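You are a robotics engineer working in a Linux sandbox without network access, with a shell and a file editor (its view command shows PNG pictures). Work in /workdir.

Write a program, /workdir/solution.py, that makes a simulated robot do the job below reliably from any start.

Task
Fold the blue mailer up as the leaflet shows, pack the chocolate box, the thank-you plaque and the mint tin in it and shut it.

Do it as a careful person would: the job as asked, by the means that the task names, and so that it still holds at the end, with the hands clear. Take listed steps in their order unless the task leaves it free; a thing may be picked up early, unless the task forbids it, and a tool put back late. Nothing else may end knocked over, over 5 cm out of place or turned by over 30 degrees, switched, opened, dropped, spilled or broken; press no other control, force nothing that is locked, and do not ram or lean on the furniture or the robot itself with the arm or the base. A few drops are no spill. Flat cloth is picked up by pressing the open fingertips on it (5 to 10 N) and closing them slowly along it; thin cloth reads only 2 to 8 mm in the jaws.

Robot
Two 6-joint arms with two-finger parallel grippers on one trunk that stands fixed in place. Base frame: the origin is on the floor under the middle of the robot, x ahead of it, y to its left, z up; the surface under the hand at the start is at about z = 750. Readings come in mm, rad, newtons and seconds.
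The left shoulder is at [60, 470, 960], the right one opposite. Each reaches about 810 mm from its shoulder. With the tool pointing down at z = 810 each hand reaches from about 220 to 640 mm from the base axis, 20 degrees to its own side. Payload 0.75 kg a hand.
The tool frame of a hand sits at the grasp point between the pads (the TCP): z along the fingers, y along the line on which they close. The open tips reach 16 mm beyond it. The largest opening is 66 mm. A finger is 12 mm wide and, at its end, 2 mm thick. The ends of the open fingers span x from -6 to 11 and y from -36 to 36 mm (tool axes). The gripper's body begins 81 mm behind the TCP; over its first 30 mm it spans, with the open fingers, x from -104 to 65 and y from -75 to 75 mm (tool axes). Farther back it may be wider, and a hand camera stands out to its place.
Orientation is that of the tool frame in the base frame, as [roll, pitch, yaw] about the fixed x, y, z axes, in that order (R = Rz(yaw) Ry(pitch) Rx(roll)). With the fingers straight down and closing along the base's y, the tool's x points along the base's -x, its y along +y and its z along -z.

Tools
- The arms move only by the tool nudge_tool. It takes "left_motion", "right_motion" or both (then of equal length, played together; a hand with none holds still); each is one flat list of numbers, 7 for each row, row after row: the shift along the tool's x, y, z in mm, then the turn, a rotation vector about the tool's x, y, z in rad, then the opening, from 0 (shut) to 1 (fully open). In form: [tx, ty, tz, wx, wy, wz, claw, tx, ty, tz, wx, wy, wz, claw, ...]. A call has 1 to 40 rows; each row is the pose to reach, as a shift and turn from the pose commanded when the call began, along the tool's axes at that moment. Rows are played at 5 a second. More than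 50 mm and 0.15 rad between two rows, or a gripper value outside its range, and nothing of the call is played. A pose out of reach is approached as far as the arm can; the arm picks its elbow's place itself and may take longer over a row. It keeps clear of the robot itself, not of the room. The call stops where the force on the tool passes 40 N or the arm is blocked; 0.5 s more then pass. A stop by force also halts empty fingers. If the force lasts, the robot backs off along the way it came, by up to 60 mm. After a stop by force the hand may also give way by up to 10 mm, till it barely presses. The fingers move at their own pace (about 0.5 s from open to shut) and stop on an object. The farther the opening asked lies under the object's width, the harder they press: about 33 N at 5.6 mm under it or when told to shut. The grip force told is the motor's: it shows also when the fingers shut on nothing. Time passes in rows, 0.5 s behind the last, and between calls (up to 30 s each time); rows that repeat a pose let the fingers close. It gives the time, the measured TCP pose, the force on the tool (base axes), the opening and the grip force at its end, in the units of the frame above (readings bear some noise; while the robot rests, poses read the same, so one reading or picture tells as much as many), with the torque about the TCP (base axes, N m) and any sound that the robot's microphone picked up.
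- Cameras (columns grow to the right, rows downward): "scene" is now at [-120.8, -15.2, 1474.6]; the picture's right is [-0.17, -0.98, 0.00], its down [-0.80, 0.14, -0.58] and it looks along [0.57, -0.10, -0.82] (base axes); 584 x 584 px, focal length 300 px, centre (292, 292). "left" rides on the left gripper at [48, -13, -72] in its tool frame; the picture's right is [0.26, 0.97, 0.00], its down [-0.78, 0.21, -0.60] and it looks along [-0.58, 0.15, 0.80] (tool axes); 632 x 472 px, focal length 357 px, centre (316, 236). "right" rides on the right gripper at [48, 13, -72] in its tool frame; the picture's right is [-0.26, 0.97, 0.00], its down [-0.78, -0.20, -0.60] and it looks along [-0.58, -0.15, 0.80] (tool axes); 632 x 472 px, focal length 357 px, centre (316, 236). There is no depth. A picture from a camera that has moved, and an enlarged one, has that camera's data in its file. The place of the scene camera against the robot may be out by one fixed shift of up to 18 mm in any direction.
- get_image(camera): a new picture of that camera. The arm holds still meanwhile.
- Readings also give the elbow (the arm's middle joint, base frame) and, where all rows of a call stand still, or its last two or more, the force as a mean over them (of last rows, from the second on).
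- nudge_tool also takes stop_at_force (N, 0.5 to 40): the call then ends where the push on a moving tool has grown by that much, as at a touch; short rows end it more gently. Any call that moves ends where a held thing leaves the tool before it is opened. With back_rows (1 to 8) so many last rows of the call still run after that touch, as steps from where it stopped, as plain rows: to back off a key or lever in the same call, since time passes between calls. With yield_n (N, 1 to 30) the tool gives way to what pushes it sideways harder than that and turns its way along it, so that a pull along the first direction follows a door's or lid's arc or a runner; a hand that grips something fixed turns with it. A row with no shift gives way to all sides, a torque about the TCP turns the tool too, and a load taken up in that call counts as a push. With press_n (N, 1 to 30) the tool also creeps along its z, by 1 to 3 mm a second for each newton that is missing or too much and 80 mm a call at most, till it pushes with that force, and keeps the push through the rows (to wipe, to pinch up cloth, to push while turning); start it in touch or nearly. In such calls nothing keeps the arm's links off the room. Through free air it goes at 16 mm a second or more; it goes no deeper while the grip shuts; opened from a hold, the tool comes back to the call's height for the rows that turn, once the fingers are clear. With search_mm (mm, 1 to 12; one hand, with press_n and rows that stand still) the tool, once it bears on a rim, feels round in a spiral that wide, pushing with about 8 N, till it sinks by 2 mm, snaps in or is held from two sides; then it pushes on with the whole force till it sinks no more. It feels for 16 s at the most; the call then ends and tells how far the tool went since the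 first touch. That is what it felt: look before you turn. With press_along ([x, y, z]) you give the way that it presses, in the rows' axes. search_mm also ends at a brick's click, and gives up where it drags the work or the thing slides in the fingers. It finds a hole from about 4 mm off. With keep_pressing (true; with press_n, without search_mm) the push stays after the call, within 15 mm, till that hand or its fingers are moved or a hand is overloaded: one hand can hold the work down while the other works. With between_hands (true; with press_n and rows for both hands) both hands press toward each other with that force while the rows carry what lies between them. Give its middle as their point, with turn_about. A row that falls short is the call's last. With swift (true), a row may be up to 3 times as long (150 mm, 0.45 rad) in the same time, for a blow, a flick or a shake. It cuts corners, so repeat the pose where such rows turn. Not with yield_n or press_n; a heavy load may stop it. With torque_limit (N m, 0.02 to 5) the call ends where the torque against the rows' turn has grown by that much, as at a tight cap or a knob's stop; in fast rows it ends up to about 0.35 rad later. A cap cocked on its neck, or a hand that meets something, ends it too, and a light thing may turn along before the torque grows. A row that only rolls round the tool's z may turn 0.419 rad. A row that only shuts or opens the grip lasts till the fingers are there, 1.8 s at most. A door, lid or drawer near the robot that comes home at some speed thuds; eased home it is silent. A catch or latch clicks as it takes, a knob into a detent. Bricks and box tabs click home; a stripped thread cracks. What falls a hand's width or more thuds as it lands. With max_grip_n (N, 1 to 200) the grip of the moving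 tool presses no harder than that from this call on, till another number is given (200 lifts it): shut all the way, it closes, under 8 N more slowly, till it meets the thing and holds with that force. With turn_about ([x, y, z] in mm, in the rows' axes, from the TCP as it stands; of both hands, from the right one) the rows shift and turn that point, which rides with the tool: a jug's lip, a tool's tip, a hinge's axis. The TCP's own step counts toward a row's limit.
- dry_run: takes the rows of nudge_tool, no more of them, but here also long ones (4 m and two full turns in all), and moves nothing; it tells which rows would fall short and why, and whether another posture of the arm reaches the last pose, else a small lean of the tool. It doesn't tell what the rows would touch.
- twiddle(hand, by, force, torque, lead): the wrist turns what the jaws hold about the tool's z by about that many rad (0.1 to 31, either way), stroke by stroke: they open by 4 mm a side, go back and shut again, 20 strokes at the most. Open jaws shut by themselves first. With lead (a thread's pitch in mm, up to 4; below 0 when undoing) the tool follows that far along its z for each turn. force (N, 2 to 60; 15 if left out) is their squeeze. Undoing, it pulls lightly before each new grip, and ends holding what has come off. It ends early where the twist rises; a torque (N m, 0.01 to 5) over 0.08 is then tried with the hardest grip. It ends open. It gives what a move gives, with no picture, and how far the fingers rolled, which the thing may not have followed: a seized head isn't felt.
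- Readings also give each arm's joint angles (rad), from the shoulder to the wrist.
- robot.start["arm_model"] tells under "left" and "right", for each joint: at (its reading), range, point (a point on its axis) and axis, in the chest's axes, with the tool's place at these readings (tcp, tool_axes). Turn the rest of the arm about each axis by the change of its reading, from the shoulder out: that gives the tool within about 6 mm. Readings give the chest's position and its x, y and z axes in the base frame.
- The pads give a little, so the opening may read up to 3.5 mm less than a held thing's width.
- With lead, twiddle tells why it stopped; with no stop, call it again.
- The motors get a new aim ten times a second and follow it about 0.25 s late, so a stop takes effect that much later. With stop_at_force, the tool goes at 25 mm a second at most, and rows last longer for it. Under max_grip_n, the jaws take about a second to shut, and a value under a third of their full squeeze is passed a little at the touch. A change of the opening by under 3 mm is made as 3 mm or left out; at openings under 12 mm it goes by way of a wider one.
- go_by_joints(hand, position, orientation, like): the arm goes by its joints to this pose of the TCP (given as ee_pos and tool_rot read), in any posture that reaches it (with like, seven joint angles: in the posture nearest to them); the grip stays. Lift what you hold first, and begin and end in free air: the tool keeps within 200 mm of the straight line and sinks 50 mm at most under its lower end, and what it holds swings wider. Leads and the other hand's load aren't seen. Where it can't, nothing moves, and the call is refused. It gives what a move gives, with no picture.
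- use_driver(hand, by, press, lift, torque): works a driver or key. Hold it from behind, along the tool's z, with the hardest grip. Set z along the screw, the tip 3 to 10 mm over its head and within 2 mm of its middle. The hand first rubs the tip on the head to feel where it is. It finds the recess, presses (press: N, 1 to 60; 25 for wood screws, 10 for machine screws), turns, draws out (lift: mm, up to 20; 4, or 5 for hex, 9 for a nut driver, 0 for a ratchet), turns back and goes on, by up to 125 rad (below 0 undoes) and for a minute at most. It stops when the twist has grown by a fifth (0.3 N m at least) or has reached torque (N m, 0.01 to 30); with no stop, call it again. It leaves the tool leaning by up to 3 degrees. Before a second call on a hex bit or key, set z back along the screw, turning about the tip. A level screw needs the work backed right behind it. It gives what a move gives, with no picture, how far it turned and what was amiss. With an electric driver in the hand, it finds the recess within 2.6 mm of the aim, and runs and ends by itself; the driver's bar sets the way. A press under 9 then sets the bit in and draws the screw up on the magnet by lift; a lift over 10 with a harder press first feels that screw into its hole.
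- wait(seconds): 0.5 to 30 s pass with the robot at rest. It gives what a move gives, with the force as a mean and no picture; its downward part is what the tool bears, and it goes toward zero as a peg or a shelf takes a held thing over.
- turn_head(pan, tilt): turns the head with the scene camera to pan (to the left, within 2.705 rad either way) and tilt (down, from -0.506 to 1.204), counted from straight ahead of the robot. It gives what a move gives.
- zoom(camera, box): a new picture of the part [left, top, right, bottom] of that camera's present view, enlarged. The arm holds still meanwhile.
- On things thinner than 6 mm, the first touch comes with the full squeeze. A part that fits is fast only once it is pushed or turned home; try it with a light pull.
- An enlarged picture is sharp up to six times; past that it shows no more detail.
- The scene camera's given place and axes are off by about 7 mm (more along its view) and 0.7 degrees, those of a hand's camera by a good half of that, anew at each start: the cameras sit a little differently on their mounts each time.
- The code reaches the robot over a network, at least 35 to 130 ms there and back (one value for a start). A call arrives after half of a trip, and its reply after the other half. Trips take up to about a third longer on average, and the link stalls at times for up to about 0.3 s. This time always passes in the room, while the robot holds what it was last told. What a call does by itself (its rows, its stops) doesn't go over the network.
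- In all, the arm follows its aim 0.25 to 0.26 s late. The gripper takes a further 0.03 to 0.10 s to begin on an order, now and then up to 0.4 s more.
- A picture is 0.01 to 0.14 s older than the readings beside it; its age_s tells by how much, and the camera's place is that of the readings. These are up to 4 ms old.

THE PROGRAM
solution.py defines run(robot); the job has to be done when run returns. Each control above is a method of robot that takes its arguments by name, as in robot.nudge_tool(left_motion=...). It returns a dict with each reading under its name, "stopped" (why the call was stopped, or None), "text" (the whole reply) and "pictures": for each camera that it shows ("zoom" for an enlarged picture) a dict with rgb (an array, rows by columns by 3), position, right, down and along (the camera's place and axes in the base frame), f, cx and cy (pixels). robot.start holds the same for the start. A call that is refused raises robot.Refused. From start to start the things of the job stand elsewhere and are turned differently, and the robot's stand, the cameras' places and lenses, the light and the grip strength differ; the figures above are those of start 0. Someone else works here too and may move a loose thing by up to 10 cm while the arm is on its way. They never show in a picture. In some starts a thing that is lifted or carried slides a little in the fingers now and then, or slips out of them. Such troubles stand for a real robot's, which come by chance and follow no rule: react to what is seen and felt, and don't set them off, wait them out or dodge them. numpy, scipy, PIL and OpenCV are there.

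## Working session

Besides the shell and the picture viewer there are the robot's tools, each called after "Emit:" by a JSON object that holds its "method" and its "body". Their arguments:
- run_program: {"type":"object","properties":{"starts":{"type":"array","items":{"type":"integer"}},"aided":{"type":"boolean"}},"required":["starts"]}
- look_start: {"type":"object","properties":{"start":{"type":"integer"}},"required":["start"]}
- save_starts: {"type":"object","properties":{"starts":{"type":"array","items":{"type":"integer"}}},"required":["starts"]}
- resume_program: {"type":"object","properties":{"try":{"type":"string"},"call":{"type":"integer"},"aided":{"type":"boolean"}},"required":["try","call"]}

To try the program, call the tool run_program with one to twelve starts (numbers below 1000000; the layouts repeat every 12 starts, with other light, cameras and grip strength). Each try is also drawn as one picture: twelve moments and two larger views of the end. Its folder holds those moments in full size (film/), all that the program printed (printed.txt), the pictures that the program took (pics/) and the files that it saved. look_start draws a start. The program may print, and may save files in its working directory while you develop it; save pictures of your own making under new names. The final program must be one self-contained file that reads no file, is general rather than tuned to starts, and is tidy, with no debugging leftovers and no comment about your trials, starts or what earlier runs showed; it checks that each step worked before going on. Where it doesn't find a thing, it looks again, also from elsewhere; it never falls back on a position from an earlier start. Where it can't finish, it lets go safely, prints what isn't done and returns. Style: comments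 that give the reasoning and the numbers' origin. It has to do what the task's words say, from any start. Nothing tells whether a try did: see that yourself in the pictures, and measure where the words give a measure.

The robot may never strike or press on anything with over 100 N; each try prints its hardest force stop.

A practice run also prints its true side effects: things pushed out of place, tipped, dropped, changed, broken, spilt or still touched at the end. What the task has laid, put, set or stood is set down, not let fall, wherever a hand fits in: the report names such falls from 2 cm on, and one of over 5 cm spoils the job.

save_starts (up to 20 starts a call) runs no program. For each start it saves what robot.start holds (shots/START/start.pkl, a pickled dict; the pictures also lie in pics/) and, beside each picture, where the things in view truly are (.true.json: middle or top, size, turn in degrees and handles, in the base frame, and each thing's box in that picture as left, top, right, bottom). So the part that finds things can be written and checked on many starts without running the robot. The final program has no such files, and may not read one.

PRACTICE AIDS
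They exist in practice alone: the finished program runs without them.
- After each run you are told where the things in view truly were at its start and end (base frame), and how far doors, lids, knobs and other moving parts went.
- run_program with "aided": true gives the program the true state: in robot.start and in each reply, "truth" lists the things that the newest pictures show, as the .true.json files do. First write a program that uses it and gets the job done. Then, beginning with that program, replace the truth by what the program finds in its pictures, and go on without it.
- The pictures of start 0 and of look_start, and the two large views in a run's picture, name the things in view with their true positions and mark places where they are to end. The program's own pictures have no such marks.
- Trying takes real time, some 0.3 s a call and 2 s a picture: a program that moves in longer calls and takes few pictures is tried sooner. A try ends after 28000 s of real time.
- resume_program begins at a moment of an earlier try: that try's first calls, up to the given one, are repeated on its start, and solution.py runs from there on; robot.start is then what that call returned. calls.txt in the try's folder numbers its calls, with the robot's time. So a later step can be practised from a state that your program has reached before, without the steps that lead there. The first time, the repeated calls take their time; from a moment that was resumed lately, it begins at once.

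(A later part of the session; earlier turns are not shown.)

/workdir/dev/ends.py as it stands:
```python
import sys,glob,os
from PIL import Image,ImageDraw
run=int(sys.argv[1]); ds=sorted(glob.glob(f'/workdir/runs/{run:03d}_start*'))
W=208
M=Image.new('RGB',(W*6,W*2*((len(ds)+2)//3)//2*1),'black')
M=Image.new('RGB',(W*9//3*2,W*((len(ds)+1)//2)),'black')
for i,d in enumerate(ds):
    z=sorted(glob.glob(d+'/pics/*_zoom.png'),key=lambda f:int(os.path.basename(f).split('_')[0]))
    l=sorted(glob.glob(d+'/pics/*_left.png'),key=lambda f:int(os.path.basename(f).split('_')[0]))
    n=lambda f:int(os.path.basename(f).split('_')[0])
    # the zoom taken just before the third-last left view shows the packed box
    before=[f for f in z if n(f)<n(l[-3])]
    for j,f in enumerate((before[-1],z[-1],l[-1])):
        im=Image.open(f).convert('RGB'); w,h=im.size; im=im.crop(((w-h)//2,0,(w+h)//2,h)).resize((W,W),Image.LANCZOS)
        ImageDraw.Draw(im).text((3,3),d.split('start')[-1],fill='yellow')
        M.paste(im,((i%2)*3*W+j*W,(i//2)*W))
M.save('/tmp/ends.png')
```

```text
truly, parts that move: blue mailer right inner wall turns from 90 (shut) to 0 (open) degrees: 0 at the start, 0 to 110 on the way, 91.6 at the end; blue mailer right wall top turns from 90 (shut) to 0 (open) degrees: 0 at the start, -1.5 to 97.9 on the way, 87.8 at the end; blue mailer left back ear turns from 90 (shut) to 0 (open) degrees: 0 at the start, -78.8 to 172 on the way, 89.5 at the end; blue mailer left outer wall turns from 90 (shut) to 0 (open) degrees: -0 at the start, -0 to 90.3 on the way, 89.6 at the end; blue mailer right outer wall turns from 90 (shut) to 0 (open) degrees: -0 at the start, -0 to 90.6 on the way, 89.6 at the end; blue mailer back wall turns from 90 (shut) to 0 (open) degrees: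 -0 at the start, -0.1 to 161.8 on the way, 91 at the end; blue mailer left wall top turns from 90 (shut) to 0 (open) degrees: 0 at the start, 0 to 99.4 on the way, 90.5 at the end; blue mailer left front ear turns from 90 (shut) to 0 (open) degrees: -0 at the start, -59.4 to 172 on the way, 89.5 at the end
The mailer is folded, packed and shut.
```

```bash
cd /workdir && python3 dev/ends.py 112
```

```text
(no output)
```

View /tmp/ends.png

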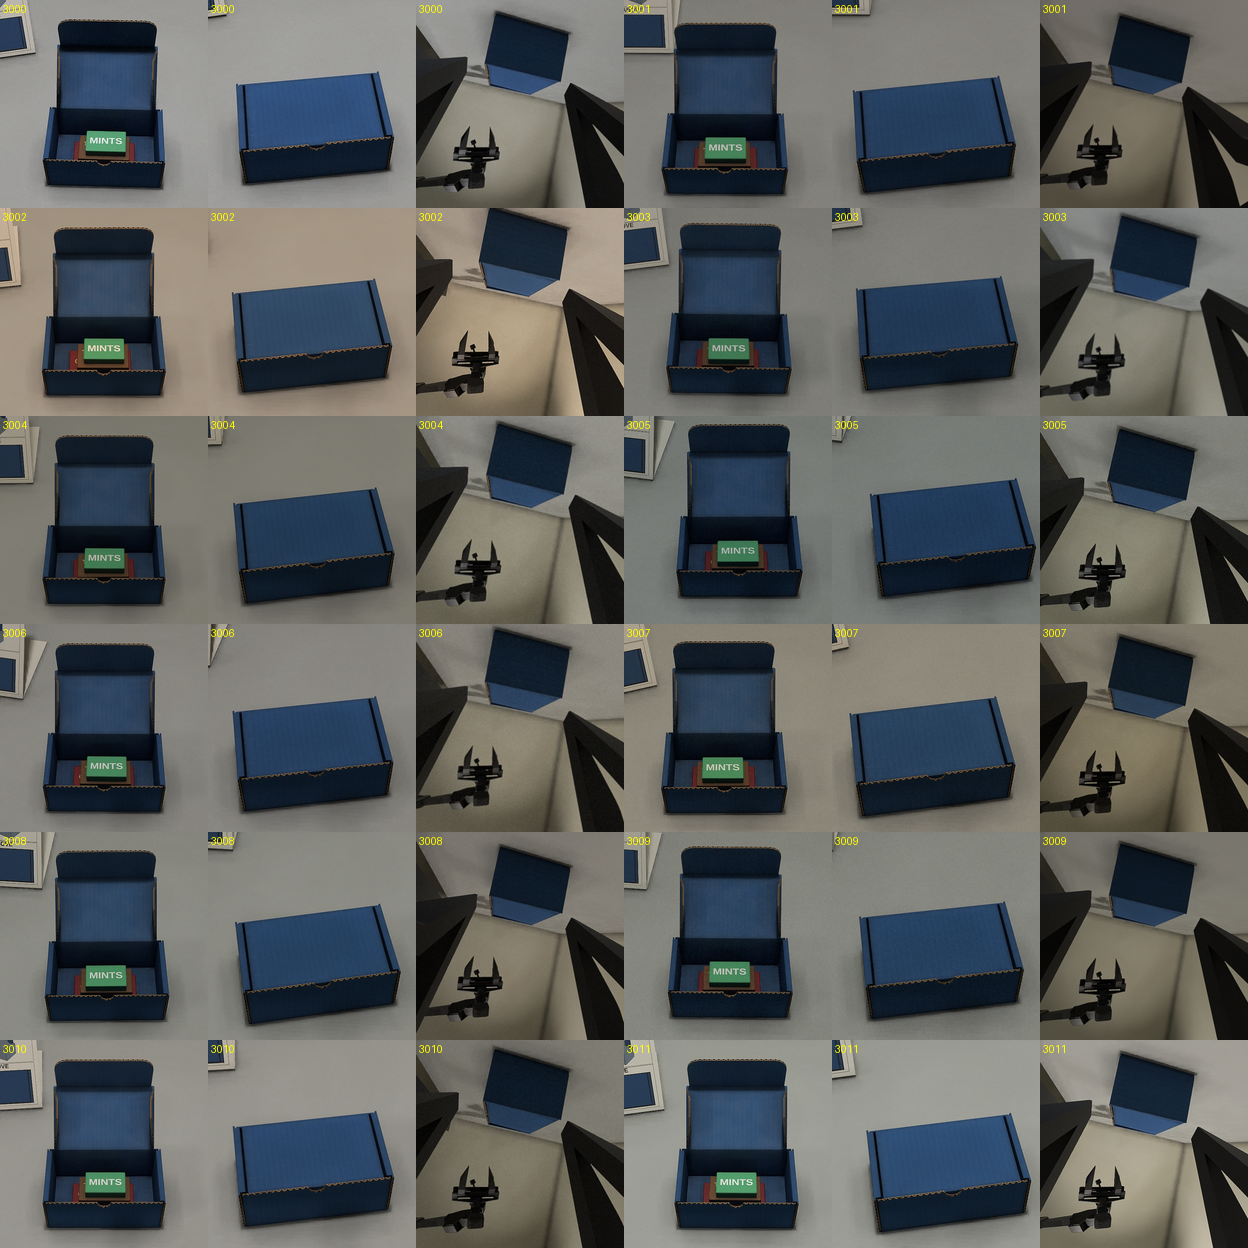

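```bash
cd /workdir && cmp solution.py runs/112_start3010/solution.py && cmp solution.py runs/111_start120/solution.py && echo same; grep -n -i -B6 -A10 "stop" runs/112_start3010/calls.txt | cut -c1-160 | head -70; grep -c . runs/11[12]_start*/printed.txt | grep -v ":1$"; grep -n "open(\|print(\|import " solution.py; grep -n -i "trial\|start [0-9]\|earlier run\|debug\|TODO" solution.py
```

```text
same
runs/111_start120/printed.txt:2
runs/111_start125/printed.txt:2
runs/112_start3000/printed.txt:2
runs/112_start3002/printed.txt:2
runs/112_start3004/printed.txt:2
runs/112_start3006/printed.txt:3
runs/112_start3010/printed.txt:3
9:import re
10:from collections import defaultdict, namedtuple
11:from contextlib import suppress
12:from functools import partial
14:import cv2
15:import numpy as np
16:from scipy import ndimage
17:from scipy.spatial.transform import Rotation
1189:            print(f'{name}: {trouble}')
1848:    print(f'Not done: {", ".join(undone)}.' if undone else 'The mailer is folded, packed and shut.')
```

```bash
cd /workdir && head -3 runs/112_start3010/calls.txt; python3 - <<'E'
import glob,os
d='/workdir/runs/112_start3010'
fs=sorted(glob.glob(d+'/pics/*.png'),key=lambda f:int(os.path.basename(f).split('_')[0]))
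print([os.path.basename(f)[:-4] for f in fs if 330<int(os.path.basename(f).split('_')[0])<450])
L=[l.split() for l in open(d+'/calls.txt') if l[0].isdigit()]
print(' '.join(f"{l[0]}:{l[1]}:{l[3][:4]}" for l in L[310:410]))
E
cat runs/112_start3010/pics/$(ls runs/112_start3010/pics | grep zoom.json | sed -n 60p)
```

```text
1 0.8 s go_by_joints
2 7.6 s nudge_tool
3 8.4 s go_by_joints
['341_zoom', '347_zoom', '350_zoom', '354_zoom', '361_zoom', '380_zoom', '385_zoom', '386_zoom', '390_zoom', '397_zoom', '408_zoom', '414_zoom', '420_left', '428_zoom', '430_zoom', '434_zoom', '441_zoom', '445_left']
311:671.6:nudg 312:672.5:nudg 313:673.7:nudg 314:674.5:nudg 315:675.3:nudg 316:678.8:wait 317:678.9:zoom 318:680.5:nudg 319:684.4:nudg 320:685.6:nudg 321:687.2:nudg 322:689.1:nudg 323:696.9:nudg 324:697.9:nudg 325:699.1:nudg 326:700.8:nudg 327:702.0:nudg 328:706.4:nudg 329:708.8:nudg 330:709.9:nudg 331:710.9:nudg 332:711.9:nudg 333:717.4:wait 334:720.6:nudg 335:720.6:zoom 336:728.5:nudg 337:732.3:nudg 338:735.8:nudg 339:735.9:zoom 340:741.2:zoom 341:742.8:nudg 342:743.6:nudg 343:745.3:nudg 344:745.3:zoom 345:747.1:nudg 346:748.1:nudg 347:749.3:nudg 348:750.0:nudg 349:750.8:nudg 350:751.6:nudg 351:751.6:zoom 352:758.2:nudg 353:760.9:nudg 354:761.6:nudg 355:763.8:nudg 356:766.4:nudg 357:769.1:nudg 358:771.6:nudg 359:773.6:nudg 360:776.2:nudg 361:776.3:zoom 362:783.2:nudg 363:784.6:nudg 364:786.2:nudg 365:787.5:nudg 366:790.0:nudg 367:790.1:zoom 368:796.2:nudg 369:799.2:nudg 370:800.4:go_b 371:804.6:nudg 372:805.8:nudg 373:805.8:get_ 374:810.6:nudg 375:812.0:nudg 376:814.2:nudg 377:819.0:nudg 378:823.5:wait 379:827.9:nudg 380:827.9:zoom 381:833.6:nudg 382:833.7:zoom 383:835.3:nudg 384:843.5:nudg 385:845.5:nudg 386:845.5:zoom 387:847.3:nudg 388:848.4:nudg 389:849.6:nudg 390:850.3:nudg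 391:851.1:nudg 392:851.9:nudg 393:851.9:zoom 394:854.5:nudg 395:856.7:nudg 396:857.9:nudg 397:857.9:get_ 398:862.6:nudg 399:863.6:nudg 400:868.4:nudg 401:869.5:nudg 402:873.1:wait 403:876.4:nudg 404:876.4:zoom 405:882.8:nudg 406:882.8:zoom 407:885.2:nudg 408:890.2:nudg 409:891.4:go_b 410:895.2:nudg
{"position": [-117.5, -0.0, 1476.9], "right": [-0.0009, -1.0, 0.0], "down": [-0.801, 0.0007, -0.5986], "along": [0.5986, -0.0006, -0.801], "f": 1293.8, "cx": 257.3, "cy": 430.0, "age_s": 0.104}
```

```bash
cd /workdir && python3 - <<'E'
from PIL import Image,ImageDraw
d='/workdir/runs/112_start3010/pics/'
M=Image.new('RGB',(4*310,310))
for i,n in enumerate((347,350,361,380)):
    im=Image.open(d+f'{n}_zoom.png').convert('RGB').resize((310,310),Image.LANCZOS); ImageDraw.Draw(im).text((3,3),str(n),fill='yellow'); M.paste(im,(310*i,0))
M.save('/tmp/s.png')
E
```

```text
(no output)
```

View /tmp/s.png

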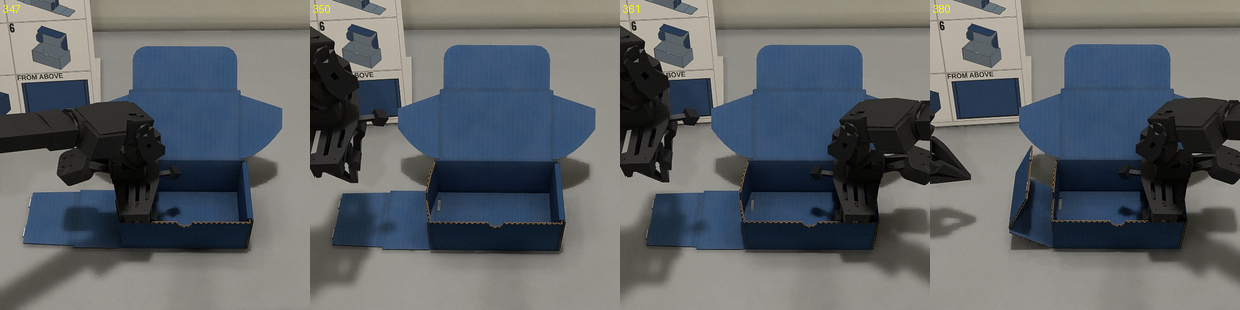

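```bash
cd /workdir && python3 - <<'E'
from PIL import Image,ImageDraw
d='/workdir/runs/112_start3010/pics/'
M=Image.new('RGB',(4*310,310))
for i,n in enumerate((385,397,408,414)):
    im=Image.open(d+f'{n}_zoom.png').convert('RGB').resize((310,310),Image.LANCZOS); ImageDraw.Draw(im).text((3,3),str(n),fill='yellow'); M.paste(im,(310*i,0))
M.save('/tmp/s.png')
E
```

```text
(no output)
```

View /tmp/s.png

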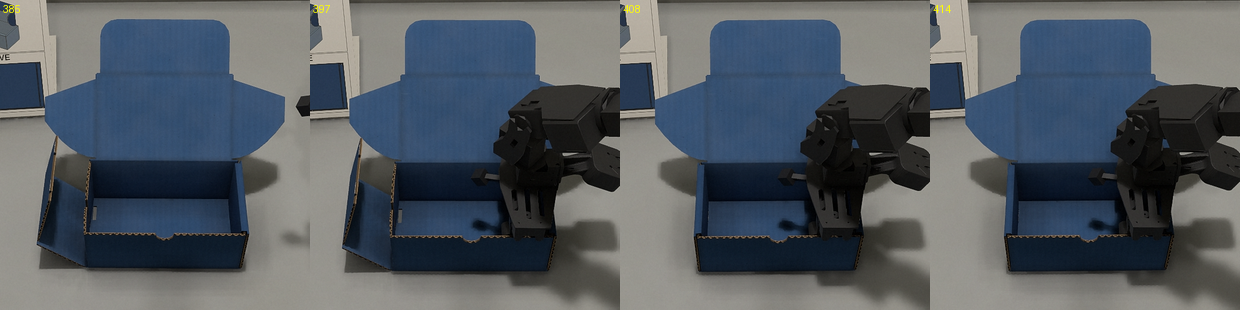

